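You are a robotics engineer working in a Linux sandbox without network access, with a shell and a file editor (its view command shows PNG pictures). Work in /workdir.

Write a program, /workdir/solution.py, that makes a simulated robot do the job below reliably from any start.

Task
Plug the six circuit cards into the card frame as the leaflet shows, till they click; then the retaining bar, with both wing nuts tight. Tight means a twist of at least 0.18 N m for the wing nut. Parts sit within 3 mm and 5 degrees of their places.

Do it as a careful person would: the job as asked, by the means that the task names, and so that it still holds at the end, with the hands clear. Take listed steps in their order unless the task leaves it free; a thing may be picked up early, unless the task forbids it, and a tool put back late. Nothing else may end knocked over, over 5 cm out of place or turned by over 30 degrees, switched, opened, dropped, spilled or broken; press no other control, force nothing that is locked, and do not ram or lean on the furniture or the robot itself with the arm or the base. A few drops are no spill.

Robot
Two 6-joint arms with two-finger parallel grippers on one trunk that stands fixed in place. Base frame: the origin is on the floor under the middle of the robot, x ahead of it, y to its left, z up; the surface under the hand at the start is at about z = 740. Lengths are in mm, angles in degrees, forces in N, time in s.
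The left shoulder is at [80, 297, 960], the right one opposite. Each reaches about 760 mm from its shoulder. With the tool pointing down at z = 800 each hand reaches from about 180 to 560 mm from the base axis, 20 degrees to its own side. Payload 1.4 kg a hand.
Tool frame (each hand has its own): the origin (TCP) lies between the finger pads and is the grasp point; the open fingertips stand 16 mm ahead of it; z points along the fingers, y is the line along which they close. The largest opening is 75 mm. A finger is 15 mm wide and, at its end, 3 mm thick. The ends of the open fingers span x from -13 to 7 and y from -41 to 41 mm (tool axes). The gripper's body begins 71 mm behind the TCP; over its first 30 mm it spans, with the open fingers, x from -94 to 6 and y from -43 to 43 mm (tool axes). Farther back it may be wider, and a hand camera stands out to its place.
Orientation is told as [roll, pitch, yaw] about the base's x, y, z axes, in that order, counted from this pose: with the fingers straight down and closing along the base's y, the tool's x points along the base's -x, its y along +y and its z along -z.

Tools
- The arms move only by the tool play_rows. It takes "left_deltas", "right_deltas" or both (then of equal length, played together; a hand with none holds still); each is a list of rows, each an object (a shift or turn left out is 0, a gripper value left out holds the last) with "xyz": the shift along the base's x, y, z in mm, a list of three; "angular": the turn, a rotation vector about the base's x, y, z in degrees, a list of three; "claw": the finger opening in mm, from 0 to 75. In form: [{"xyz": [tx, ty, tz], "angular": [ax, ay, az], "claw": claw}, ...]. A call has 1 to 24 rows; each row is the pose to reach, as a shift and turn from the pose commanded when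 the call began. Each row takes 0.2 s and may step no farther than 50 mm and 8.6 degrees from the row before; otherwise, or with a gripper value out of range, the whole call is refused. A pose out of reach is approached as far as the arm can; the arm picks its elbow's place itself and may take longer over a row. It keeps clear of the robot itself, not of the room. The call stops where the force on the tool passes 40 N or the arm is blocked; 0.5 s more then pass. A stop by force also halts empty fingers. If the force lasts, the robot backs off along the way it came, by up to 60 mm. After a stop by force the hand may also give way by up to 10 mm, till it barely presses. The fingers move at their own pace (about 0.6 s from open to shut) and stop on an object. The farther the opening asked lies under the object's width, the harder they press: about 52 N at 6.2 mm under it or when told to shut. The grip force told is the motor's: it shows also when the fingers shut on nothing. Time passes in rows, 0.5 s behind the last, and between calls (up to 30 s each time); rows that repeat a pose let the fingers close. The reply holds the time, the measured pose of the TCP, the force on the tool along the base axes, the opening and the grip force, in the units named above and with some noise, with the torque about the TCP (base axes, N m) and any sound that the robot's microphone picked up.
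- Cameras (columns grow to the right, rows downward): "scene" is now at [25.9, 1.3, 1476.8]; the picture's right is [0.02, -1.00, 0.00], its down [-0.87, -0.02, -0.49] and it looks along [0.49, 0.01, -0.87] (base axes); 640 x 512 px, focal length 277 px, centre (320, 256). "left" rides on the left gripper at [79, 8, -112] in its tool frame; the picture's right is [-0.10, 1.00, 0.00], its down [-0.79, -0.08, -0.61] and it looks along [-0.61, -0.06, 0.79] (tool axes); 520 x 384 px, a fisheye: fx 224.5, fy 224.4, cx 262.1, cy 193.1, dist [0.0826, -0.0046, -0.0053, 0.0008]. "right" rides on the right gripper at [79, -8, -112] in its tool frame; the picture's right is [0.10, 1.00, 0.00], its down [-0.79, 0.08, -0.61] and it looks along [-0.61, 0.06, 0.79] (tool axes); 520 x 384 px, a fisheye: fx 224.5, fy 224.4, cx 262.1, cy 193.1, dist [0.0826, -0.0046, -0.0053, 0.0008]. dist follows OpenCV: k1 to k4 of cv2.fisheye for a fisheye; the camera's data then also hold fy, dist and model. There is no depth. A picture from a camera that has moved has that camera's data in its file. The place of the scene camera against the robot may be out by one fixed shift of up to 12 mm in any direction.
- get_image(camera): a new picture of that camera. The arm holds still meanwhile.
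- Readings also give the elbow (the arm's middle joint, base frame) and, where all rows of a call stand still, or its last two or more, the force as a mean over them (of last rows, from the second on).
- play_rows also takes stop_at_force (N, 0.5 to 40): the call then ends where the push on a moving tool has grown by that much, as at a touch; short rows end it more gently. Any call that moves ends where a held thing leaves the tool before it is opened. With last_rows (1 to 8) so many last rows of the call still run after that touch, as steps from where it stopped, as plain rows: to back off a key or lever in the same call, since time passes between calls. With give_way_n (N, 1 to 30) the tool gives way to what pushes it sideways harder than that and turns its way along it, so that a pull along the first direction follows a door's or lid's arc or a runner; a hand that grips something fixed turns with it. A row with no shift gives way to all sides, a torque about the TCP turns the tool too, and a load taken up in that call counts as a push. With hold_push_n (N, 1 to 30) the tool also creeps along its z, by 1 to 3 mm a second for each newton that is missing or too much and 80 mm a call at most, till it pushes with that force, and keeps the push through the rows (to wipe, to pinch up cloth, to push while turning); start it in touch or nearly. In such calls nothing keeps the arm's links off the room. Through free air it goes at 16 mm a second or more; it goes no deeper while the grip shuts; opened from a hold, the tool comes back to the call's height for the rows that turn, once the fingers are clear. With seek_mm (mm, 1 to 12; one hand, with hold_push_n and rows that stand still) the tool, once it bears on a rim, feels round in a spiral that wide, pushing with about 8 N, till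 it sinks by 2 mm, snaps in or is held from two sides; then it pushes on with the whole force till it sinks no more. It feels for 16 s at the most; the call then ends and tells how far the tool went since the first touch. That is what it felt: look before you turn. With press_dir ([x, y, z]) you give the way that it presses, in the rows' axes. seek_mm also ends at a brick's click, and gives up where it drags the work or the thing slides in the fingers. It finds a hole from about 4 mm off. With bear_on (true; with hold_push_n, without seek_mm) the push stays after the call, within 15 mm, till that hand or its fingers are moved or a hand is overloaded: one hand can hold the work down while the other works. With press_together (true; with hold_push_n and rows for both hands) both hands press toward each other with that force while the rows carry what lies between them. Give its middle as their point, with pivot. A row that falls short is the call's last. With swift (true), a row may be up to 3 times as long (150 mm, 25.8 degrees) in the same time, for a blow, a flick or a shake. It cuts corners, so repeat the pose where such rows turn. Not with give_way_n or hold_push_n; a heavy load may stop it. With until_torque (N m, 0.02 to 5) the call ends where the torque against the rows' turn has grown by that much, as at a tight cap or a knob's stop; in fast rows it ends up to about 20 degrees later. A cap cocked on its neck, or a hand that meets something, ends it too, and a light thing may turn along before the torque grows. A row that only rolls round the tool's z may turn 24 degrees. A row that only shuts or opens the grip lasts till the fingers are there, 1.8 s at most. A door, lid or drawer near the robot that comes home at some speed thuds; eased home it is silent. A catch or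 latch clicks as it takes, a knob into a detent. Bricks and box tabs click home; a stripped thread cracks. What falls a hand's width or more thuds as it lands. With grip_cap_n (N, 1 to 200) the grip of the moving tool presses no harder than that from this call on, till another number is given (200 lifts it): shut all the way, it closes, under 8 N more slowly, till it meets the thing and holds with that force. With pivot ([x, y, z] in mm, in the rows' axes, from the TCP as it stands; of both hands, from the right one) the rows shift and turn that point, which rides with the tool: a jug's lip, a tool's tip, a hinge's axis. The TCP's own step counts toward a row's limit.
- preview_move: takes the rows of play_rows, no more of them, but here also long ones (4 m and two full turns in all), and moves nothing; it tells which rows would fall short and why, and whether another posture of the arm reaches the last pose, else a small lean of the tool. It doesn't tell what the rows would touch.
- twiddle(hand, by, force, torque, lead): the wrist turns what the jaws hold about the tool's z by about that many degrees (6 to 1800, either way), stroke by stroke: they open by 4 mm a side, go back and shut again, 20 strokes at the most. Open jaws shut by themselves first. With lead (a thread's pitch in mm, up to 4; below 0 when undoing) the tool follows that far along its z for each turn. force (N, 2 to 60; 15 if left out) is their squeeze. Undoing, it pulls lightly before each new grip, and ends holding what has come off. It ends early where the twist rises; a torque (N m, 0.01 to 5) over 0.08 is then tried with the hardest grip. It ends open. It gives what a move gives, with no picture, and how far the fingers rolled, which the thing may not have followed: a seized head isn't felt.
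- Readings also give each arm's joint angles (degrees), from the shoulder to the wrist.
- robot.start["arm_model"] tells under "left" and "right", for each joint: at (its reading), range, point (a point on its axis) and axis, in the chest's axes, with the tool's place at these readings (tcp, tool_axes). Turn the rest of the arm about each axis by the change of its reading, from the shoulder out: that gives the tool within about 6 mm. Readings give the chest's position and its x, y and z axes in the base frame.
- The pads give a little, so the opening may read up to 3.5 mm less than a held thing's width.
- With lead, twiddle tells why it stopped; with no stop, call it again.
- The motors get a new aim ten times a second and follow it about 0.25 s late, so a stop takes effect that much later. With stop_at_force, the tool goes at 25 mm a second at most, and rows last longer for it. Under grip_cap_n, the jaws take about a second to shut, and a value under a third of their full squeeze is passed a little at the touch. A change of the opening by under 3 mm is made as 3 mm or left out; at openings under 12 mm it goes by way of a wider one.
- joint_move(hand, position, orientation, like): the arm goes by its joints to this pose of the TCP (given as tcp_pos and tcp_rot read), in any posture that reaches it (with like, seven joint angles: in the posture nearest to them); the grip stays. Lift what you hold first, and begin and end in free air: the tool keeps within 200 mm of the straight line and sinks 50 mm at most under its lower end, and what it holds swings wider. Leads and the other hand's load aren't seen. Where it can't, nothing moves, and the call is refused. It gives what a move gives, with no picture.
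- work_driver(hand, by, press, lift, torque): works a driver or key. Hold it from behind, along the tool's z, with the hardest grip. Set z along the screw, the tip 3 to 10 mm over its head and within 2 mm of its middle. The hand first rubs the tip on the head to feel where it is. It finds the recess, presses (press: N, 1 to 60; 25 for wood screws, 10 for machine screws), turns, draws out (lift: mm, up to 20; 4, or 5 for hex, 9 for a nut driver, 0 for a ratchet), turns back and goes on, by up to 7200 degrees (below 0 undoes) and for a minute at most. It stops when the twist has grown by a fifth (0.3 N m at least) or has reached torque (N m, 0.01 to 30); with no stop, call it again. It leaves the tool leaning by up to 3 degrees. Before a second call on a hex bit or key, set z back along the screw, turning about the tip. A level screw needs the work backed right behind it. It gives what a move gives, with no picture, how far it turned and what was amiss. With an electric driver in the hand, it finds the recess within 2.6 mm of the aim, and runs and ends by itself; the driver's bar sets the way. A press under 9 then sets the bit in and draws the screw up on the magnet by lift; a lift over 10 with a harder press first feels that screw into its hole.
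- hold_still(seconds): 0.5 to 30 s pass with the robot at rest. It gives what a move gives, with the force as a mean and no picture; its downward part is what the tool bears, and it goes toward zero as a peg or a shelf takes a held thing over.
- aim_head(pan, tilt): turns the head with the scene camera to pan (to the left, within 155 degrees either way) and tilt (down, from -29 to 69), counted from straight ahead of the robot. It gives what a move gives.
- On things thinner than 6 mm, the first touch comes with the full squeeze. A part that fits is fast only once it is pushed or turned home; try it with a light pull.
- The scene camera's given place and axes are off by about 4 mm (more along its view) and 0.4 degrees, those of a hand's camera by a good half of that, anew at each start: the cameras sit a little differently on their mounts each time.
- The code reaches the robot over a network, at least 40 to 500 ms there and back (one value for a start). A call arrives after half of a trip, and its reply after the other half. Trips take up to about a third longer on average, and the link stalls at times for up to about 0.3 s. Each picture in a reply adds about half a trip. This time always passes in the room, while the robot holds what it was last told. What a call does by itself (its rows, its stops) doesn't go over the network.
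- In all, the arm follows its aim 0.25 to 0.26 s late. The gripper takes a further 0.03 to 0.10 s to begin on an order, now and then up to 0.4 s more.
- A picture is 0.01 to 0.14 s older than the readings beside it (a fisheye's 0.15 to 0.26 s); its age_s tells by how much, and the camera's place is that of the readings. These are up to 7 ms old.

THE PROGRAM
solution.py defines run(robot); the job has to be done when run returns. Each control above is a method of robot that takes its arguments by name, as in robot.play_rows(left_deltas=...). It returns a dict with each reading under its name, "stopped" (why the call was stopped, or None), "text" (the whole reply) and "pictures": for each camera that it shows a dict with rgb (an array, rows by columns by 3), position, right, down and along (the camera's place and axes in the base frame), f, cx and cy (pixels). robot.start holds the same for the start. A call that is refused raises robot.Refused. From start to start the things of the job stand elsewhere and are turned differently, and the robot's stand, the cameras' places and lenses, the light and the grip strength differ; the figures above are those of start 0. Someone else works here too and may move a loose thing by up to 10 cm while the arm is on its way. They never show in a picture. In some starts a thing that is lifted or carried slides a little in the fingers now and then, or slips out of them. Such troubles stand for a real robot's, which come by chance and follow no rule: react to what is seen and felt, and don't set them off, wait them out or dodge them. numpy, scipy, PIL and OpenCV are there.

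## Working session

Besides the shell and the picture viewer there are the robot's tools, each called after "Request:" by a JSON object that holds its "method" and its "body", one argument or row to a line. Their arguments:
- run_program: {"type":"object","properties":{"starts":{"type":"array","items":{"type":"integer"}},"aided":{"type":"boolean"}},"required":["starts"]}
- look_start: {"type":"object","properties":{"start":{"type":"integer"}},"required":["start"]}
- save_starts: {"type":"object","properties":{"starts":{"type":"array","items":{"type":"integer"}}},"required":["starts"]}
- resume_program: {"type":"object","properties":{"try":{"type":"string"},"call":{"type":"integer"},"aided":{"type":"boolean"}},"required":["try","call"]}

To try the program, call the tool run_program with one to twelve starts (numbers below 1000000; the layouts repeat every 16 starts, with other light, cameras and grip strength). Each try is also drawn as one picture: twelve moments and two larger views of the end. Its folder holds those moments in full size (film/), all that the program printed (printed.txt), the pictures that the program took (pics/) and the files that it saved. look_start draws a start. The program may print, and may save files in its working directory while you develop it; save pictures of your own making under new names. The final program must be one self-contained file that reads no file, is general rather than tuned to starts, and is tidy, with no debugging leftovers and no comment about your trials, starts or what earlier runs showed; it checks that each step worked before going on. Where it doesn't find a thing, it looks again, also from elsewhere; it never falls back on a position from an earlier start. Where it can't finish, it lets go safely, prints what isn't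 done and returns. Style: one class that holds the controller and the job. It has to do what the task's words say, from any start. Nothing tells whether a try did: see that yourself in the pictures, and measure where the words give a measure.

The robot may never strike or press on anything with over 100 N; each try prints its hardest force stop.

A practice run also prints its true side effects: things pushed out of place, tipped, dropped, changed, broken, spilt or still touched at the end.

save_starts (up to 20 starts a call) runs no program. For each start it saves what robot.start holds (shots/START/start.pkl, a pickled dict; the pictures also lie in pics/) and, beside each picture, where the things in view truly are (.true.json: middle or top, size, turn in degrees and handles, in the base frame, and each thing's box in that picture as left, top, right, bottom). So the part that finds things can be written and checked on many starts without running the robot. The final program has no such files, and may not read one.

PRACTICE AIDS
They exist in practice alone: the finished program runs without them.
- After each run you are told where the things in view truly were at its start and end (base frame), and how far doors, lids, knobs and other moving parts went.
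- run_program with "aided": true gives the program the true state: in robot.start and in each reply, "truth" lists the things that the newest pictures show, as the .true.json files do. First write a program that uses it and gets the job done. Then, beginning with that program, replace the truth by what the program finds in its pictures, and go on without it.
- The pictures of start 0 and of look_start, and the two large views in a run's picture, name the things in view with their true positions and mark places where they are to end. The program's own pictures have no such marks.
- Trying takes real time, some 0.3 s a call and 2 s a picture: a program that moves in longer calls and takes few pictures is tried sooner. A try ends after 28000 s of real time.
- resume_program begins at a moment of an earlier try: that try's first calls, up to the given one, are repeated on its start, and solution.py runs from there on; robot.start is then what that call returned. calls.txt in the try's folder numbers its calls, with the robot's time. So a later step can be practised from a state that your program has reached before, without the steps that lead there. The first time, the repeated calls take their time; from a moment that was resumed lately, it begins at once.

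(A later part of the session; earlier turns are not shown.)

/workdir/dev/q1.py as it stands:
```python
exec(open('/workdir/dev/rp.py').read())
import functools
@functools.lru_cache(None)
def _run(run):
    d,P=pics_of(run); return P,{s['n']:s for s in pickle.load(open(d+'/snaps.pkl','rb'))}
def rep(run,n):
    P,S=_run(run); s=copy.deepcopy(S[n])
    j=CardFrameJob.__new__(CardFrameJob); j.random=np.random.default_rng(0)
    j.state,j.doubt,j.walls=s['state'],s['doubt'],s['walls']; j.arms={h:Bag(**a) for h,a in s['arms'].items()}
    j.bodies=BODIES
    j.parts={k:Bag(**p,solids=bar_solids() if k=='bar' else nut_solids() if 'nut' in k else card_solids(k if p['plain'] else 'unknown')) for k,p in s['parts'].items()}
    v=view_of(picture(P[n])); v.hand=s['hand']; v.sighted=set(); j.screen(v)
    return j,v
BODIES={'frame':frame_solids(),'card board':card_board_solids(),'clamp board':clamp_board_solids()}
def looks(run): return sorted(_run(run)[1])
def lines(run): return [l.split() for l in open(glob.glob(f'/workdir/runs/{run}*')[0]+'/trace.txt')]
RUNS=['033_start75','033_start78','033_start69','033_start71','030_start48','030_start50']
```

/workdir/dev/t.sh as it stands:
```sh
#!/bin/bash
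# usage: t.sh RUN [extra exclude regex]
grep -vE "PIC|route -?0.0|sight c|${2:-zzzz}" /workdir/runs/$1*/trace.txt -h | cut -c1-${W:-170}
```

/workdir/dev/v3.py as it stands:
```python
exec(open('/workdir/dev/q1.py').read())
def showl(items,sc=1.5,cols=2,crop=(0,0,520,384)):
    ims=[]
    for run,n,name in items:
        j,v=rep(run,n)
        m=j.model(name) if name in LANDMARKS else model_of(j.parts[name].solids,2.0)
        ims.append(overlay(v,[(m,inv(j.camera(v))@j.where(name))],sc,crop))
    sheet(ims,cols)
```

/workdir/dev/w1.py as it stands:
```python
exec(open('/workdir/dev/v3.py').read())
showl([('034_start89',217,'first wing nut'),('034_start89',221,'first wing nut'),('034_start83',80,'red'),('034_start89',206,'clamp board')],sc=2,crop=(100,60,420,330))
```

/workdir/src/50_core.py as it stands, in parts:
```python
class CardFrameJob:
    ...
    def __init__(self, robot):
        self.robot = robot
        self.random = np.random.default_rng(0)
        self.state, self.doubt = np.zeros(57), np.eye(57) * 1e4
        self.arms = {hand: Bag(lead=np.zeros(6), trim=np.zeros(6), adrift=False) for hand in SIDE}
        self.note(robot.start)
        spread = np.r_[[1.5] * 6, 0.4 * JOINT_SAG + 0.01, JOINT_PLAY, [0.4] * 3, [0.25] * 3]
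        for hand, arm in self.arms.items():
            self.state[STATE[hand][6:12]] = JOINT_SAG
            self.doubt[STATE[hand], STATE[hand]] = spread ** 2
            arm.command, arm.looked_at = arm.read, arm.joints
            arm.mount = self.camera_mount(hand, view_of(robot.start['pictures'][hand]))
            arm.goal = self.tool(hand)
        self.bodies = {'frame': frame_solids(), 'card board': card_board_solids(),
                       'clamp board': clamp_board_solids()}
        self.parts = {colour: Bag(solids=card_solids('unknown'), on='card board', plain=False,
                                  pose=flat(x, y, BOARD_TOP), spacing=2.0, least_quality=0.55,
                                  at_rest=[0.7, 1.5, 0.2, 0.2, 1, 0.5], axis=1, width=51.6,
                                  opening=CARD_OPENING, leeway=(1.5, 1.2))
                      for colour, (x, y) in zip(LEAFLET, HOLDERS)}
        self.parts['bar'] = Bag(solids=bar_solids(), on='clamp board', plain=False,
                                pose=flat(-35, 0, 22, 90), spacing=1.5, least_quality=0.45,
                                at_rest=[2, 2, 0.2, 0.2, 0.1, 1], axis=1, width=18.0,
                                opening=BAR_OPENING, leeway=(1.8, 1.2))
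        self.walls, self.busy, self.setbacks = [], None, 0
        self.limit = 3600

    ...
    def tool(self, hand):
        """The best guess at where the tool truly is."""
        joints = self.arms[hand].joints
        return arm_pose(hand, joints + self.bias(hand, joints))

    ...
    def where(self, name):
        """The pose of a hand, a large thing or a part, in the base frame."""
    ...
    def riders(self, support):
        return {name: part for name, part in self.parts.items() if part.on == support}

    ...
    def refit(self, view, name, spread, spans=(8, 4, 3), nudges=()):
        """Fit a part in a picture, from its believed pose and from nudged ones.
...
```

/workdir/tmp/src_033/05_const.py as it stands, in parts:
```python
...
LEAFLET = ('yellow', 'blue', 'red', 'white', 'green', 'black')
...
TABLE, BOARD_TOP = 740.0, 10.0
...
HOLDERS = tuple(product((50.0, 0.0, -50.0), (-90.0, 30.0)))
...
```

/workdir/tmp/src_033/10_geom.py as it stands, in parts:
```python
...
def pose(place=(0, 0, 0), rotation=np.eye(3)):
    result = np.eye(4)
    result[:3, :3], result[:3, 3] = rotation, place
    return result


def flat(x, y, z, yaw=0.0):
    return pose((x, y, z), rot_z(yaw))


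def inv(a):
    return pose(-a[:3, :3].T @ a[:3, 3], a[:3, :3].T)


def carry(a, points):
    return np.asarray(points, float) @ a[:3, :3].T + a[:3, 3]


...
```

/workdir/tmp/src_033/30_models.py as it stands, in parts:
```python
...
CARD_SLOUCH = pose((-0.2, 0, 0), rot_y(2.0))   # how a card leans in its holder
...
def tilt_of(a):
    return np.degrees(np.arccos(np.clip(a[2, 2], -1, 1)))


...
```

View /workdir/tmp/m.png

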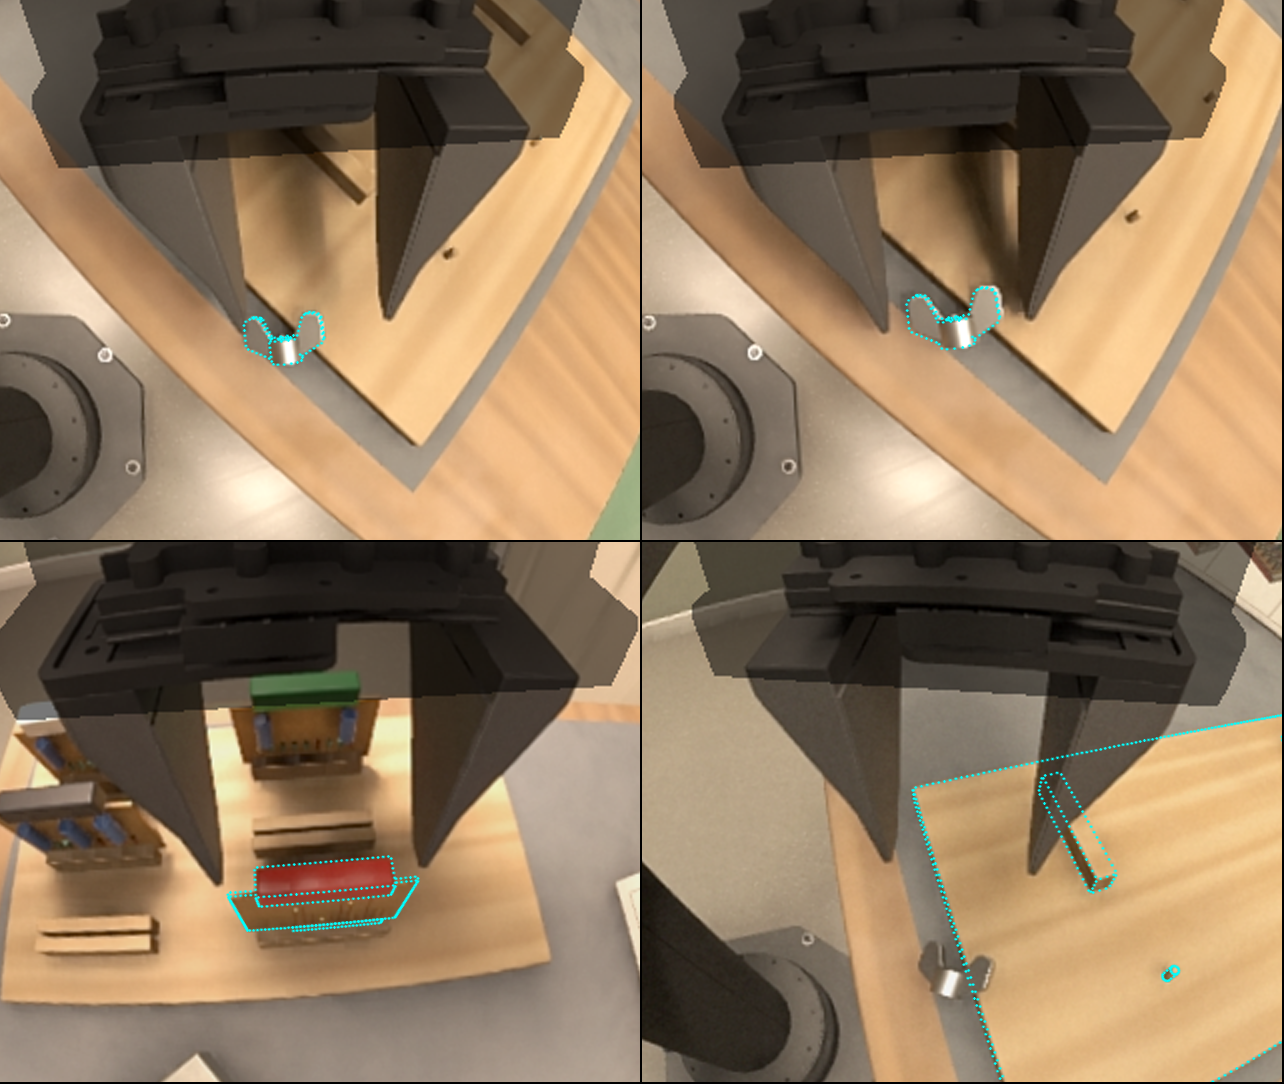

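```bash
cd /workdir; cat > dev/w2.py <<'E'
exec(open('/workdir/dev/v3.py').read())
import sys
def wings(run,n,name):
    j,v=rep(run,n)
    T=inv(j.tool(v.hand))@j.where(name)
    print(run,n,'tilt tool',tilt_of(j.tool(v.hand)),'nut',tilt_of(j.where(name)), 'slant',np.degrees(np.arcsin(j.where(name)[2,0])))
    for s in (-1,1):
        print(carry(T,[(s*15.9,y,z) for y in (-2,2) for z in (6.9,17.4)]).round(1).tolist())
    print('tips z', carry(j.tool(v.hand),[(x,s*23,15.1) for s in (-1,1) for x in (-4.5,5.9)])[:,2].round(1))
wings('034_start89',221,'first wing nut')
for run in ['034_start81','034_start92','033_start75','033_start78','033_start69','033_start71','030_start48','030_start50']:
    L=lines(run); name=None
    for k,l in enumerate(L):
        if len(l)>3 and l[2]=='refit' and 'nut' in l: name=' '.join(l[3:6]); last=int(l[0])
        if len(l)>2 and l[2]=='at' and name and int(l[0])==last:
            try: wings(run,last,name); print('   ->',[' '.join(m[2:]) for m in L[k+1:k+12] if m[2] in('width','in','TEXT')])
            except Exception as e: print(e)
E
python dev/w2.py
```

```text
034_start89 221 tilt tool 152.26322241192662 nut 77.36265888526758 slant -23.919244488906248
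[[3.0, -14.8, 17.5], [-5.2, -14.3, 10.9], [5.5, -14.0, 14.4], [-2.7, -13.5, 7.9]]
[[0.2, 16.2, 23.5], [-7.9, 16.8, 17.0], [2.7, 17.1, 20.5], [-5.4, 17.6, 13.9]]
tips z [753.4 757.8 744.  748.4]
034_start81 202 tilt tool 134.74092039290662 nut 88.90274660280278 slant -0.3751581356821111
[[-0.6, 16.3, 17.2], [6.7, 16.3, 9.6], [-3.5, 16.2, 14.5], [3.8, 16.2, 6.9]]
[[-0.2, -15.5, 17.6], [7.1, -15.5, 10.0], [-3.1, -15.5, 14.8], [4.2, -15.6, 7.3]]
tips z [759.2 751.8 758.7 751.3]
   -> ['width 30.70', 'in hand [-0.44 0.22 0.17 0.05 -0.6 -0.03]']
034_start81 226 tilt tool 139.8841775576782 nut 1.96763928354018 slant -1.9665705722165443
[[0.7, -15.7, 12.4], [-6.0, -15.1, 4.4], [3.8, -15.7, 9.9], [-3.0, -15.1, 1.8]]
[[1.7, 16.1, 13.6], [-5.1, 16.6, 5.6], [4.8, 16.1, 11.1], [-2.0, 16.6, 3.0]]
tips z [759.2 752.5 759.9 753.2]
   -> ['width 30.70', 'in hand [-0.23 0.2 0.09 0.34 0.17 -0.43]']
034_start81 281 tilt tool 179.0247668026998 nut 99.06756975132303 slant -0.786592406334804
[[4.8, -16.4, 13.1], [-5.5, -16.4, 15.0], [4.1, -16.4, 9.2], [-6.2, -16.3, 11.0]]
[[4.9, 15.4, 13.6], [-5.4, 15.4, 15.4], [4.2, 15.4, 9.7], [-6.1, 15.4, 11.5]]
tips z [753.3 753.1 753.3 753.1]
   -> ['width 30.70', 'in hand [-0.19 -0. 0.59 -0.06 -2.51 0.44]']
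034_start81 303 tilt tool 179.49555992502223 nut 116.39214724635055 slant 0.05366950377158144
[[6.3, -14.2, 11.5], [-3.1, -14.2, 16.2], [4.5, -14.3, 8.0], [-4.9, -14.3, 12.6]]
[[6.1, 17.6, 11.2], [-3.3, 17.6, 15.9], [4.3, 17.5, 7.7], [-5.1, 17.5, 12.3]]
tips z [751.8 751.8 751.3 751.3]
   -> ['width 30.70', 'in hand [-0.34 -0. 0.51 -0.01 0.18 0.15]']
034_start81 326 tilt tool 144.76288975187722 nut 90.3698081046653 slant -0.45181351574719925
[[1.9, -14.5, 17.7], [-6.8, -14.5, 11.7], [4.1, -14.5, 14.4], [-4.5, -14.5, 8.4]]
[[1.7, 17.3, 17.8], [-6.9, 17.3, 11.8], [4.0, 17.3, 14.5], [-4.7, 17.3, 8.5]]
tips z [752.4 758.4 752.3 758.3]
   -> ['width 30.70', 'in hand [-0.07 -0.17 0.25 -0.16 0.63 0.24]']
034_start81 347 tilt tool 165.11183802362197 nut 0.6154115964724313 slant -0.2069246476809182
[[-0.6, -14.9, 13.3], [-3.2, -14.9, 3.1], [3.3, -14.9, 12.3], [0.7, -14.9, 2.1]]
[[-0.7, 16.9, 13.3], [-3.3, 16.9, 3.1], [3.2, 16.9, 12.3], [0.6, 16.9, 2.1]]
tips z [757.1 754.5 757.  754.3]
   -> ['width 30.70', 'in hand [-0.69 -0.02 0.4 0.15 0.09 -0.03]']
034_start92 214 tilt tool 134.6930898924297 nut 90.947090918957 slant -0.3391916348386462
[[1.2, 16.1, 18.0], [8.7, 16.1, 10.7], [-1.6, 16.1, 15.2], [5.9, 16.0, 7.8]]
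[[1.3, -15.7, 18.2], [8.8, -15.7, 10.9], [-1.5, -15.7, 15.4], [6.0, -15.8, 8.0]]
tips z [760.  752.7 760.  752.6]
   -> ['width 30.70', 'in hand [-0.89 0.08 -0.32 0.24 0.59 -0.19]']
034_start92 237 tilt tool 177.85486673341902 nut 2.309485572329845 slant -2.258882582324712
[[3.8, 16.2, 11.5], [3.6, 15.5, 1.0], [-0.2, 16.2, 11.5], [-0.4, 15.4, 1.1]]
[[3.9, -15.5, 13.9], [3.7, -16.3, 3.4], [-0.1, -15.5, 13.9], [-0.3, -16.3, 3.5]]
tips z [755.5 755.4 753.9 753.8]
   -> ['width 30.80', 'in hand [-0.66 0.09 0.35 -0.51 0.11 0.75]']
034_start92 280 tilt tool 178.6891542317627 nut 66.36270423984095 slant -4.702187431897723
[[-2.5, 15.3, 21.2], [7.0, 15.1, 17.0], [-4.2, 15.1, 17.6], [5.4, 14.8, 13.3]]
[[-2.5, -16.4, 23.2], [7.1, -16.7, 18.9], [-4.1, -16.7, 19.5], [5.5, -16.9, 15.2]]
tips z [754.3 754.3 755.3 755.3]
   -> ['width 0.00']
034_start92 295 tilt tool 174.771559601397 nut 92.58574008922993 slant -0.7450915862549028
[[5.7, -16.9, 13.5], [-4.8, -16.9, 13.0], [5.8, -16.8, 9.5], [-4.6, -16.9, 9.0]]
[[5.4, 14.9, 14.0], [-5.0, 14.9, 13.5], [5.6, 15.0, 10.0], [-4.9, 14.9, 9.5]]
tips z [743.1 744.  743.2 744.1]
   -> ['width 30.80', 'in hand [-0.2 0.27 0.77 0.12 -1.06 -0.13]']
034_start92 317 tilt tool 149.873163315313 nut 89.7339847467559 slant 0.6358056944634167
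[[2.6, -16.2, 18.2], [-6.5, -16.2, 12.9], [4.6, -16.2, 14.8], [-4.4, -16.3, 9.5]]
[[2.8, 15.6, 17.9], [-6.3, 15.6, 12.6], [4.8, 15.5, 14.5], [-4.3, 15.5, 9.1]]
tips z [753.  758.2 752.9 758.1]
   -> ['width 30.80', 'in hand [-0.26 0.05 0.28 0.02 0.11 -0.01]']
034_start92 340 tilt tool 174.63953958148548 nut 1.8985411039752234 slant -1.8604002702558413
[[-0.3, -14.6, 12.3], [-1.2, -14.3, 1.9], [3.7, -14.6, 12.0], [2.8, -14.3, 1.5]]
[[-0.3, 17.2, 13.2], [-1.2, 17.5, 2.7], [3.7, 17.2, 12.8], [2.8, 17.5, 2.4]]
tips z [755.7 754.7 755.4 754.4]
   -> ['width 30.80', 'in hand [-0.73 0.3 0.21 0.21 -0.03 -0.31]']
033_start78 322 tilt tool 136.02882859809264 nut 90.47343859657634 slant 0.9445357532075771
[[-0.7, 15.8, 17.8], [6.9, 15.8, 10.6], [-3.5, 15.9, 14.9], [4.1, 15.9, 7.7]]
[[-1.3, -16.0, 17.1], [6.3, -16.0, 9.9], [-4.1, -15.9, 14.2], [3.5, -15.9, 7.0]]
tips z [758.4 751.2 758.9 751.7]
   -> ['width 30.80', 'in hand [-1.08 0.24 0.55 -0.14 0.32 0.36]']
033_start78 346 tilt tool 179.37182944064494 nut 1.959148570341246 slant -1.937884906580905
[[-1.8, -15.7, 13.1], [-1.8, -15.2, 2.6], [2.2, -15.7, 13.1], [2.2, -15.2, 2.6]]
[[-1.8, 16.1, 14.5], [-1.8, 16.6, 4.0], [2.2, 16.1, 14.6], [2.2, 16.6, 4.1]]
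tips z [755.9 756.  756.4 756.5]
   -> ['width 30.80', 'in hand [-0.61 0.42 0.92 0.68 -0.04 -0.6 ]']
033_start78 390 tilt tool 179.3922410494665 nut 91.48192102261554 slant -0.18335909061571967
[[4.1, -15.5, 11.9], [-6.4, -15.6, 12.1], [4.1, -15.5, 7.9], [-6.4, -15.6, 8.1]]
[[4.0, 16.3, 12.0], [-6.5, 16.2, 12.2], [3.9, 16.3, 8.0], [-6.6, 16.2, 8.2]]
tips z [751.6 751.7 751.6 751.7]
   -> ['width 30.80', 'in hand [-0.83 -0.13 0.6 0.04 -0.34 -0.03]']
033_start78 412 tilt tool 144.78063937901777 nut 91.21661852577012 slant 0.6066421212953882
[[2.0, -16.3, 18.1], [-6.7, -16.3, 12.2], [4.2, -16.3, 14.8], [-4.5, -16.3, 8.9]]
[[2.0, 15.5, 17.9], [-6.7, 15.5, 12.1], [4.2, 15.5, 14.6], [-4.5, 15.5, 8.8]]
tips z [753.  759.  753.4 759.4]
   -> ['width 30.80', 'in hand [0.06 0.16 0.24 0. 0. 0.02]']
033_start78 433 tilt tool 155.1634188428584 nut 3.708256635473338 slant -3.706250103582442
[[-0.2, -16.0, 12.9], [-4.7, -15.1, 3.4], [3.4, -16.0, 11.2], [-1.0, -15.1, 1.7]]
[[0.9, 15.7, 15.3], [-3.5, 16.6, 5.8], [4.5, 15.7, 13.6], [0.1, 16.6, 4.2]]
tips z [758.5 754.2 759.5 755.1]
   -> ['width 30.80', 'in hand [-1.69 0.32 0.52 0.37 -0.18 -0.53]']
033_start69 266 tilt tool 145.00688709262857 nut 92.0997856912087 slant -0.7442293314824697
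[[4.1, -15.5, 17.3], [-4.7, -15.5, 11.6], [6.3, -15.4, 14.0], [-2.5, -15.5, 8.3]]
[[3.9, 16.3, 17.6], [-5.0, 16.3, 11.9], [6.0, 16.4, 14.2], [-2.8, 16.3, 8.5]]
tips z [752.7 758.7 752.6 758.6]
   -> ['width 30.80', 'in hand [-0.96 -0.02 0.95 0.05 -0.08 0.01]']
033_start69 288 tilt tool 174.53053889771923 nut 0.8591934376856606 slant -0.7182786521798132
[[2.6, 15.2, 12.8], [1.5, 15.1, 2.3], [-1.4, 15.2, 13.2], [-2.5, 15.2, 2.7]]
[[2.5, -16.6, 13.0], [1.4, -16.7, 2.5], [-1.5, -16.6, 13.4], [-2.6, -16.6, 2.9]]
tips z [756.3 755.3 756.6 755.6]
   -> ['width 30.80', 'in hand [-0.8 -0.09 0.75 -0.14 -0.06 0.27]']
033_start71 332 tilt tool 149.7859475900595 nut 87.84982364341334 slant -0.040071339985697396
[[2.2, -15.4, 17.7], [-6.6, -15.5, 12.1], [4.4, -15.4, 14.3], [-4.5, -15.5, 8.7]]
[[2.2, 16.4, 17.6], [-6.6, 16.3, 12.0], [4.4, 16.4, 14.2], [-4.5, 16.3, 8.6]]
tips z [753.1 758.3 752.9 758.2]
   -> ['width 30.80', 'in hand [-0.1 0.23 0.23 -0.05 -0.04 0.08]']
030_start48 200 tilt tool 140.65081612532197 nut 91.76574445864313 slant -0.32411448995282094
[[-19.3, -28.2, 32.6], [-27.6, -28.3, 26.2], [-16.8, -28.0, 29.4], [-25.2, -28.1, 23.0]]
[[-20.7, 3.6, 33.6], [-29.0, 3.4, 27.2], [-18.2, 3.8, 30.5], [-26.6, 3.6, 24.1]]
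tips z [778.2 784.7 780.4 786.9]
list index out of range
030_start50 185 tilt tool 179.56805438894133 nut 91.3182373699111 slant 0.9941336714207218
[[-4.5, 17.2, 11.4], [6.0, 17.2, 11.6], [-4.4, 17.3, 7.4], [6.1, 17.3, 7.6]]
[[-4.6, -14.5, 10.6], [5.9, -14.6, 10.9], [-4.5, -14.4, 6.6], [6.0, -14.5, 6.9]]
tips z [750.2 750.3 750.5 750.6]
   -> ['width 30.70', 'in hand [-0.73 -0.1 0.67 0.29 0.62 -0.22]']
030_start50 206 tilt tool 179.48041039015664 nut 98.09223563213665 slant -2.3602841744722225
[[5.4, -16.4, 12.9], [-5.0, -16.5, 14.4], [4.8, -16.2, 9.0], [-5.6, -16.3, 10.5]]
[[5.2, 15.3, 14.5], [-5.1, 15.2, 16.0], [4.7, 15.5, 10.5], [-5.7, 15.4, 12.1]]
tips z [753.5 753.4 753.9 753.8]
   -> ['width 30.70', 'in hand [ 0.17 0.17 0.4 0.16 -1.39 -0.14]']
030_start50 228 tilt tool 179.91308176196324 nut 90.95803207711202 slant 0.786333756292502
[[7.0, -15.9, 13.8], [-3.5, -15.9, 14.0], [7.0, -16.0, 9.8], [-3.5, -15.9, 10.0]]
[[7.1, 15.9, 13.4], [-3.4, 15.9, 13.6], [7.1, 15.8, 9.4], [-3.4, 15.9, 9.6]]
tips z [752.8 752.8 752.9 752.9]
   -> ['width 30.70', 'in hand [-0.59 -0.05 0.45 0.2 0.62 0.03]']
030_start50 251 tilt tool 179.45418058542072 nut 91.01724407981024 slant 0.6134220874877463
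[[6.0, -15.3, 12.6], [-4.5, -15.3, 12.7], [5.9, -15.3, 8.6], [-4.6, -15.3, 8.7]]
[[6.0, 16.5, 12.2], [-4.5, 16.5, 12.3], [6.0, 16.5, 8.2], [-4.5, 16.5, 8.3]]
tips z [751.5 751.6 751.5 751.6]
   -> ['width 30.70', 'in hand [-0.18 0.03 0.8 0.22 0.12 -0.04]']
030_start50 275 tilt tool 179.7669684126124 nut 91.09804868086455 slant 1.2901679586446302
[[5.5, -16.4, 15.3], [-5.0, -16.3, 15.5], [5.5, -16.5, 11.3], [-5.0, -16.4, 11.5]]
[[5.7, 15.4, 14.6], [-4.8, 15.5, 14.8], [5.6, 15.3, 10.6], [-4.9, 15.4, 10.8]]
tips z [753.9 754.  754.  754. ]
   -> ['width 30.70', 'in hand [ 0. -0.25 0.45 -0.25 0.47 0.35]']
030_start50 295 tilt tool 179.84917733967535 nut 90.38857291125474 slant 0.8216313200454521
[[6.4, -15.1, 11.2], [-4.1, -15.1, 11.3], [6.4, -15.2, 7.2], [-4.1, -15.2, 7.3]]
[[6.4, 16.7, 10.7], [-4.1, 16.7, 10.8], [6.4, 16.6, 6.7], [-4.1, 16.6, 6.8]]
tips z [750.4 750.5 750.4 750.4]
   -> ['width 30.70', 'in hand [-0.61 -0.1 0.6 0.08 0.78 -0.17]']
030_start50 317 tilt tool 150.01886207720287 nut 90.79794359396338 slant 0.77970010982979
[[1.1, -16.9, 20.6], [-8.1, -16.9, 15.5], [3.0, -17.0, 17.1], [-6.2, -17.0, 12.0]]
[[1.2, 14.9, 20.3], [-8.0, 14.9, 15.2], [3.2, 14.8, 16.8], [-6.0, 14.8, 11.7]]
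tips z [756.2 761.3 756.3 761.5]
   -> ['width 30.70', 'in hand [ 0.24 0.03 0.32 0.02 -0.09 -0.03]']
```

```bash
cd /workdir; cat > dev/w3.py <<'E'
exec(open('/workdir/dev/v3.py').read())
real=[];ph=[];sh=[]
for run in ['034_start81','034_start92','034_start83','034_start89','033_start75','033_start78','033_start69','033_start71']:
    L=lines(run); done=set()
    for k,l in enumerate(L):
        if len(l)>4 and l[2]=='refit' and l[3] in LEAFLET and l[3] not in done:
            done.add(l[3]); n=int(l[0]); name=l[3]
            j,v=rep(run,n); p=j.parts[name]
            if p.on!='card board': continue
            f=j.refit(v,name,p.at_rest); real.append(f.quality); p0=p.pose
            for d in (8,20):
                p.pose=p0@pose((0,d,0)); sh.append(j.refit(v,name,p.at_rest).quality)
            others=[q.pose[:2,3] for nm,q in j.riders('card board').items()]+[p0[:2,3]]
            for h in HOLDERS:
                if all(norm(o-h)>30 for o in others) and norm(p0[:2,3]-h)<70:
                    p.pose=flat(*h,BOARD_TOP)@CARD_SLOUCH; f=j.refit(v,name,p.at_rest)
                    if f.count>60: ph.append(f.quality)
for a in (real,ph,sh[::2],sh[1::2]): print(np.sort(a).round(2))
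E
python dev/w3.py
```

```text
[0.29 0.51 0.65 0.66 0.68 0.69 0.71 0.71 0.71 0.71 0.72 0.72 0.73 0.73 0.73 0.73 0.74 0.74 0.74 0.74 0.74 0.74 0.75 0.76 0.76 0.76 0.76 0.77 0.77 0.77 0.77 0.78 0.78 0.78 0.79 0.79 0.79 0.79 0.79
 0.79 0.8  0.81 0.81 0.82]
[0.13 0.14 0.16 0.16 0.16 0.17 0.18 0.2  0.2  0.2  0.2  0.22 0.23 0.23 0.24 0.25 0.27 0.27 0.27 0.28 0.28 0.29 0.31 0.33 0.33 0.34 0.41]
[0.24 0.27 0.27 0.32 0.34 0.34 0.34 0.34 0.35 0.36 0.36 0.36 0.36 0.36 0.37 0.39 0.39 0.39 0.4  0.4  0.4  0.4  0.41 0.41 0.41 0.41 0.42 0.42 0.42 0.42 0.43 0.43 0.44 0.44 0.44 0.5  0.64 0.69 0.71
 0.72 0.72 0.74 0.74 0.76]
[0.18 0.19 0.22 0.22 0.23 0.24 0.25 0.26 0.26 0.26 0.27 0.28 0.28 0.28 0.28 0.29 0.29 0.29 0.29 0.29 0.3  0.31 0.31 0.31 0.31 0.31 0.32 0.32 0.32 0.32 0.33 0.33 0.33 0.34 0.34 0.34 0.34 0.34 0.35
 0.35 0.35 0.38 0.39 0.41]
```

```bash
cd /workdir; for r in 034_start81 034_start92; do W=150 dev/t.sh $r "sight|refit|miss |places|lowered| at |width|in hand|pushed|snap|route|TRUTH.*card| end |drawn| card |twist|grip " | tail -n +8; done
```

```text
41 107s SAVE before blue 41 wall 87 cpu 8
62 155s SAVE before red 62 wall 127 cpu 10
84 203s SAVE before white 84 wall 172 cpu 12
104 246s SAVE before green 104 wall 210 cpu 14
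125 291s SAVE before black 125 wall 248 cpu 16
145 334s SAVE before bar 145 wall 287 cpu 18
162 368s TRUTH retaining bar (412.0, -164.0, 788.0, 0.0, 1)
164 374s TRUTH retaining bar (437.0, 100.0, 893.0, -12.0, 6)
169 386s TRUTH retaining bar (442.0, 100.0, 871.0, -12.0, 0)
174 396s TRUTH retaining bar (442.0, 100.0, 861.0, -12.0, 0)
174 396s holes [[ -0.7 -0.18 -8.58] [ -0.71 0.32 -10.5 ]]
176 399s TRUTH retaining bar (443.0, 100.0, 853.0, -12.0, 0)
178 404s SAVE before first wing nut 178 wall 349 cpu 21
191 440s study first wing nut 0.41303378 q0.68 n335 88.46 [ 4.34 128.91 16.29]
194 448s TRUTH wing nut (439.0, -170.0, 756.0, -161.0, 90)
197 456s TRUTH wing nut (534.0, -208.0, 756.0, -78.0, 90)
197 456s study second wing nut 0.20423216 q0.37 n335 5.95 [ -1.96 101.79 11.04]
197 456s plan namespace(cost=np.float64(4.8811212671561055), hand='left', lean=30, first=np.int64(20), sweep=90)
197 456s MOVE right False 3.15 [ 498.31 -238.62 750.92] 8.46 [ 11. 37. 119. -22. 89. -1.]
205 473s TRUTH wing nut (534.0, -209.0, 780.0, -77.0, 90)
205 473s TRUTH wing nut (439.0, -170.0, 756.0, -161.0, 90)
208 481s TRUTH wing nut (502.0, -240.0, 794.0, 8.0, 10)
210 485s TRUTH wing nut (504.0, -240.0, 764.0, 8.0, 10)
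210 485s TRUTH wing nut (439.0, -170.0, 756.0, -161.0, 90)
217 499s TRUTH wing nut (502.0, -240.0, 759.0, 8.0, 0)
219 504s study first wing nut 0.24316396 q0.70 n338 3.18 [37.88 86.92 10.53]
219 504s plan namespace(cost=np.float64(4.880906283035433), hand='left', lean=30, first=np.int64(20), sweep=90)
219 504s MOVE right True 3.01 [0. 0. 0.] 140.00 [ 18. 55. 76. 57. 129. 102.]
229 526s TRUTH wing nut (501.0, -240.0, 782.0, 8.0, 0)
229 526s TRUTH wing nut (439.0, -170.0, 756.0, -161.0, 90)
232 534s TRUTH wing nut (557.0, 72.0, 903.0, 133.0, 1)
236 544s TRUTH wing nut (557.0, 76.0, 879.0, 133.0, 1)
236 544s TRUTH wing nut (439.0, -170.0, 756.0, -161.0, 90)
238 547s TRUTH wing nut (558.0, 76.0, 870.0, 132.0, 0)
238 547s holes [[ 0.03 -1.17 -5.93]]
246 572s nut q0.74 n168 [-118.11 -0.03 121.01] 121.70 131.60
249 582s GRIP False 10.90 -69.93 0.00 [-0.66 -1.5 0.94 0.1 0.05 -0.1 ]
255 594s TRUTH wing nut (558.0, 76.0, 870.0, 112.0, 0)
255 594s TRUTH wing nut (439.0, -170.0, 756.0, -161.0, 90)
255 594s nut q0.70 n162 [-117.94 -0.01 121.13] 121.65 110.99
256 597s GRIP True 30.70 -0.32 20.34 [-2. -0.35 -0.76 0.34 -0.06 -0.07]
261 609s GRIP False 10.90 0.23 109.79 [ 0.59 -0.46 1.54 0.01 0.24 0.15]
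263 614s SAVE before second wing nut 263 wall 507 cpu 40
267 628s TRUTH wing nut (558.0, 76.0, 870.0, -68.0, 0)
276 651s study second wing nut 0.43231577 q0.77 n314 100.02 [-23.02 27.51 18.08]
276 651s plan namespace(cost=np.float64(0.7786215814349078), hand='left', lean=0, first=np.int64(60), sweep=180)
276 651s MOVE right False 0.37 [ 435.63 -170.95 756.24] 90.02 [ 26. 42. 97. 41. 90. -82.]
284 667s TRUTH wing nut (439.0, -171.0, 779.0, -161.0, 90)
287 675s TRUTH wing nut (441.0, -182.0, 795.0, 18.0, 81)
289 678s TRUTH wing nut (558.0, 76.0, 870.0, -68.0, 0)
289 678s TRUTH wing nut (441.0, -182.0, 762.0, 17.0, 81)
295 689s TRUTH wing nut (442.0, -185.0, 756.0, 17.0, 115)
297 693s TRUTH wing nut (558.0, 76.0, 870.0, -68.0, 0)
297 693s study second wing nut 0.4424684 q0.76 n316 116.35 [-24.85 25.01 20.09]
297 693s plan namespace(cost=np.float64(0.7788414140482984), hand='left', lean=0, first=np.int64(60), sweep=180)
297 693s MOVE right False 1.00 [ 435.63 -170.96 756.46] 91.35 [10. 42. 98. 40. 90. 83.]
306 714s TRUTH wing nut (441.0, -186.0, 780.0, 17.0, 115)
308 716s TRUTH wing nut (441.0, -180.0, 792.0, 18.0, 90)
310 720s TRUTH wing nut (558.0, 76.0, 870.0, -68.0, 0)
310 720s TRUTH wing nut (444.0, -179.0, 762.0, 18.0, 90)
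312 724s TRUTH wing nut (440.0, -181.0, 759.0, 18.0, 90)
318 735s TRUTH wing nut (558.0, 76.0, 870.0, -68.0, 0)
318 735s TRUTH wing nut (441.0, -180.0, 756.0, 18.0, 90)
320 740s study second wing nut 0.43591708 q0.75 n317 90.13 [-30.68 24.06 15.85]
320 740s plan namespace(cost=np.float64(0.7787559871824783), hand='left', lean=0, first=np.int64(60), sweep=180)
320 740s MOVE right False 3.20 [ 437.6 -178.59 751.1 ] 10.13 [-2. 56. 86. 51. 57. 67.]
329 760s TRUTH wing nut (441.0, -181.0, 779.0, 17.0, 90)
331 766s TRUTH wing nut (558.0, 76.0, 870.0, -68.0, 0)
331 766s TRUTH wing nut (439.0, -181.0, 793.0, 33.0, 10)
333 770s TRUTH wing nut (440.0, -182.0, 764.0, 33.0, 10)
339 781s TRUTH wing nut (558.0, 76.0, 870.0, -68.0, 0)
339 781s TRUTH wing nut (441.0, -179.0, 759.0, 33.0, 0)
341 786s study second wing nut 0.42641416 q0.75 n353 0.50 [-22.76 26.37 10.91]
341 786s plan namespace(cost=np.float64(0.7790170178833676), hand='left', lean=0, first=np.int64(60), sweep=180)
341 786s MOVE right True 1.03 [0. 0. 0.] 165.00 [ 18. 39. 101. 36. 104. 75.]
350 805s TRUTH wing nut (440.0, -179.0, 784.0, 33.0, 1)
352 811s TRUTH wing nut (558.0, 76.0, 870.0, -68.0, 0)
352 811s TRUTH wing nut (328.0, 122.0, 905.0, 150.0, 1)
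354 815s TRUTH wing nut (326.0, 123.0, 880.0, 150.0, 1)
358 822s TRUTH wing nut (558.0, 76.0, 870.0, -68.0, 0)
358 822s TRUTH wing nut (327.0, 124.0, 870.0, 150.0, 0)
358 822s holes [[-0.04 -0.84 -5.8 ]]
366 846s nut q0.65 n160 [117.83 -0.42 122.59] 121.70 148.42
368 849s nut q0.66 n160 [117.89 -0.37 122.28] 121.70 149.48
371 855s nut q0.67 n160 [117.98 -0.35 122.16] 121.70 149.12
372 857s GRIP True 30.70 -0.18 0.00 [ 0.45 -0.67 1.4 -0.05 0.12 -0.06]
377 874s END wall 720 cpu 67
35 78s SAVE before blue 35 wall 69 cpu 7
55 116s SAVE before red 55 wall 103 cpu 9
86 186s SAVE before white 86 wall 159 cpu 12
112 240s SAVE before green 112 wall 205 cpu 14
136 286s SAVE before black 136 wall 246 cpu 16
162 334s SAVE before bar 162 wall 292 cpu 19
177 366s TRUTH retaining bar (393.0, -301.0, 793.0, -4.0, 1)
179 371s TRUTH retaining bar (365.0, -88.0, 899.0, -24.0, 1)
184 382s TRUTH retaining bar (366.0, -87.0, 873.0, -23.0, 0)
189 390s TRUTH retaining bar (365.0, -87.0, 863.0, -23.0, 0)
189 390s holes [[-0.23 -0.62 -8.31] [-0.23 -0.66 -8.33]]
191 393s TRUTH retaining bar (365.0, -87.0, 854.0, -23.0, 0)
193 396s SAVE before first wing nut 193 wall 343 cpu 22
204 420s study first wing nut 0.5044886 q0.79 n319 90.89 [ 5.05 -17.48 15.63]
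209 432s study second wing nut 0.37033856 q0.74 n330 66.54 [ 97.81 -92.03 6.8 ]
209 432s plan namespace(cost=np.float64(0.7662290487769757), hand='left', lean=0, first=np.int64(30), sweep=180)
209 432s MOVE right False 3.73 [ 354.69 -358.66 751.18] 10.89 [-28. 18. 151. -14. 51. -53.]
217 447s TRUTH wing nut (368.0, -347.0, 781.0, -54.0, 90)
219 452s TRUTH wing nut (292.0, -419.0, 750.0, -163.0, 66)
219 452s TRUTH wing nut (373.0, -347.0, 796.0, -39.0, 10)
221 455s TRUTH wing nut (372.0, -348.0, 766.0, -38.0, 10)
227 466s TRUTH wing nut (292.0, -419.0, 750.0, -163.0, 66)
227 466s TRUTH wing nut (375.0, -347.0, 759.0, -38.0, 0)
229 470s study first wing nut 0.40884793 q0.77 n343 4.31 [ 11.42 -18.25 10.09]
229 470s plan namespace(cost=np.float64(0.7684278421149202), hand='left', lean=0, first=np.int64(30), sweep=180)
229 470s MOVE right True 0.45 [0. 0. 0.] 180.00 [ -4. 29. 120. 31. 90. -55.]
240 489s TRUTH wing nut (372.0, -347.0, 784.0, -39.0, 1)
243 495s TRUTH wing nut (292.0, -419.0, 750.0, -163.0, 66)
243 495s TRUTH wing nut (254.0, -43.0, 907.0, -40.0, 1)
248 507s TRUTH wing nut (257.0, -42.0, 876.0, -40.0, 1)
250 510s TRUTH wing nut (292.0, -419.0, 750.0, -163.0, 66)
250 510s TRUTH wing nut (256.0, -41.0, 880.0, -40.0, 1)
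252 513s TRUTH wing nut (257.0, -40.0, 870.0, -40.0, 0)
252 513s holes [[-0.36 1. -7.34]]
260 533s TRUTH wing nut (292.0, -419.0, 750.0, -163.0, 66)
260 533s nut q0.69 n176 [-118.12 0.4 122.01] 121.70 -42.29
262 540s GRIP False 11.00 -71.21 0.00 [ 1.32 -0.02 0.31 0.17 0.24 -0.14]
267 548s TRUTH wing nut (257.0, -40.0, 870.0, -58.0, 0)
267 548s nut q0.61 n160 [-118.03 0.08 121.84] 121.66 -59.45
269 551s nut q0.62 n160 [-118.05 0.15 121.86] 121.66 -58.92
270 552s GRIP True 30.70 -0.01 18.80 [-0.03 0.38 0.34 -0.09 -0.09 0.01]
273 560s SAVE before second wing nut 273 wall 484 cpu 42
273 560s plan namespace(cost=np.float64(1.0061345113677789), hand='right', lean=5, first=np.int64(110), sweep=180)
273 560s MOVE right False 3.48 [ 322.86 -399.47 756.47] 91.46 [-38. 22. 133. 25. 90. 38.]
278 575s TRUTH wing nut (257.0, -40.0, 870.0, 122.0, 0)
280 578s TRUTH wing nut (292.0, -419.0, 750.0, -163.0, 66)
283 583s LOST LookupError('the second wing nut is not between the fingers')
285 586s TRUTH wing nut (275.0, -447.0, 746.0, -72.0, 90)
285 586s TRUTH wing nut (257.0, -40.0, 870.0, 122.0, 0)
290 596s study second wing nut 0.46389064 q0.79 n302 92.61 [ 123.1 -119.3 7.69]
290 596s plan namespace(cost=np.float64(1.0050204159957346), hand='right', lean=5, first=np.int64(110), sweep=180)
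290 596s MOVE right False 0.98 [ 315.63 -384.72 756.23] 87.61 [-29. 27. 129. 27. 94. -45.]
298 609s TRUTH wing nut (275.0, -447.0, 771.0, -72.0, 90)
300 613s TRUTH wing nut (343.0, -378.0, 793.0, -123.0, 85)
300 613s TRUTH wing nut (257.0, -40.0, 870.0, 122.0, 0)
302 616s TRUTH wing nut (345.0, -381.0, 763.0, -123.0, 85)
310 627s TRUTH wing nut (341.0, -379.0, 756.0, -123.0, 90)
310 627s TRUTH wing nut (257.0, -40.0, 870.0, 122.0, 0)
312 631s study second wing nut 0.5705806 q0.80 n308 89.67 [ 41.74 -57.37 15.95]
312 631s plan namespace(cost=np.float64(1.0055768811240076), hand='right', lean=5, first=np.int64(110), sweep=180)
312 631s MOVE right False 3.71 [ 323.66 -387.6 751.58] 14.67 [-24. 56. 85. 68. 85. 9.]
320 646s TRUTH wing nut (342.0, -379.0, 778.0, -123.0, 90)
322 651s TRUTH wing nut (341.0, -378.0, 794.0, 178.0, 16)
322 651s TRUTH wing nut (257.0, -40.0, 870.0, 122.0, 0)
324 654s TRUTH wing nut (343.0, -378.0, 763.0, 179.0, 16)
326 657s TRUTH wing nut (348.0, -376.0, 765.0, 179.0, 15)
326 657s TRUTH wing nut (257.0, -40.0, 870.0, 122.0, 0)
332 667s TRUTH wing nut (345.0, -375.0, 759.0, 179.0, 0)
334 672s study second wing nut 0.52758247 q0.77 n343 1.73 [ 41.57 -46.22 10.52]
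334 672s plan namespace(cost=np.float64(1.0064545614397948), hand='right', lean=5, first=np.int64(110), sweep=180)
334 672s MOVE right True 0.51 [0. 0. 0.] 175.00 [-24. 22. 131. 25. 95. 69.]
343 688s TRUTH wing nut (344.0, -374.0, 785.0, 179.0, 1)
343 688s TRUTH wing nut (257.0, -40.0, 870.0, 122.0, 0)
345 693s TRUTH wing nut (471.0, -137.0, 908.0, -68.0, 1)
347 696s TRUTH wing nut (474.0, -134.0, 878.0, -68.0, 0)
347 696s TRUTH wing nut (257.0, -40.0, 870.0, 122.0, 0)
349 699s TRUTH wing nut (473.0, -133.0, 870.0, -68.0, 0)
349 699s holes [[ 0.54 -0.3 -6.09]]
354 708s nut q0.73 n162 [118.02 -0.3 121.22] 121.70 111.04
356 712s GRIP False 11.00 0.27 0.00 [ 1.24 0.49 0.87 -0.3 -0.09 0.1 ]
361 722s TRUTH wing nut (473.0, -134.0, 870.0, -158.0, 0)
361 722s TRUTH wing nut (257.0, -40.0, 870.0, 122.0, 0)
361 722s nut q0.75 n160 [117.92 -0.1 121.67] 121.50 20.81
362 723s GRIP True 30.90 0.54 89.75 [ 1.61 0.2 -0.58 -0.23 0.04 -0.04]
367 739s END wall 639 cpu 61
```

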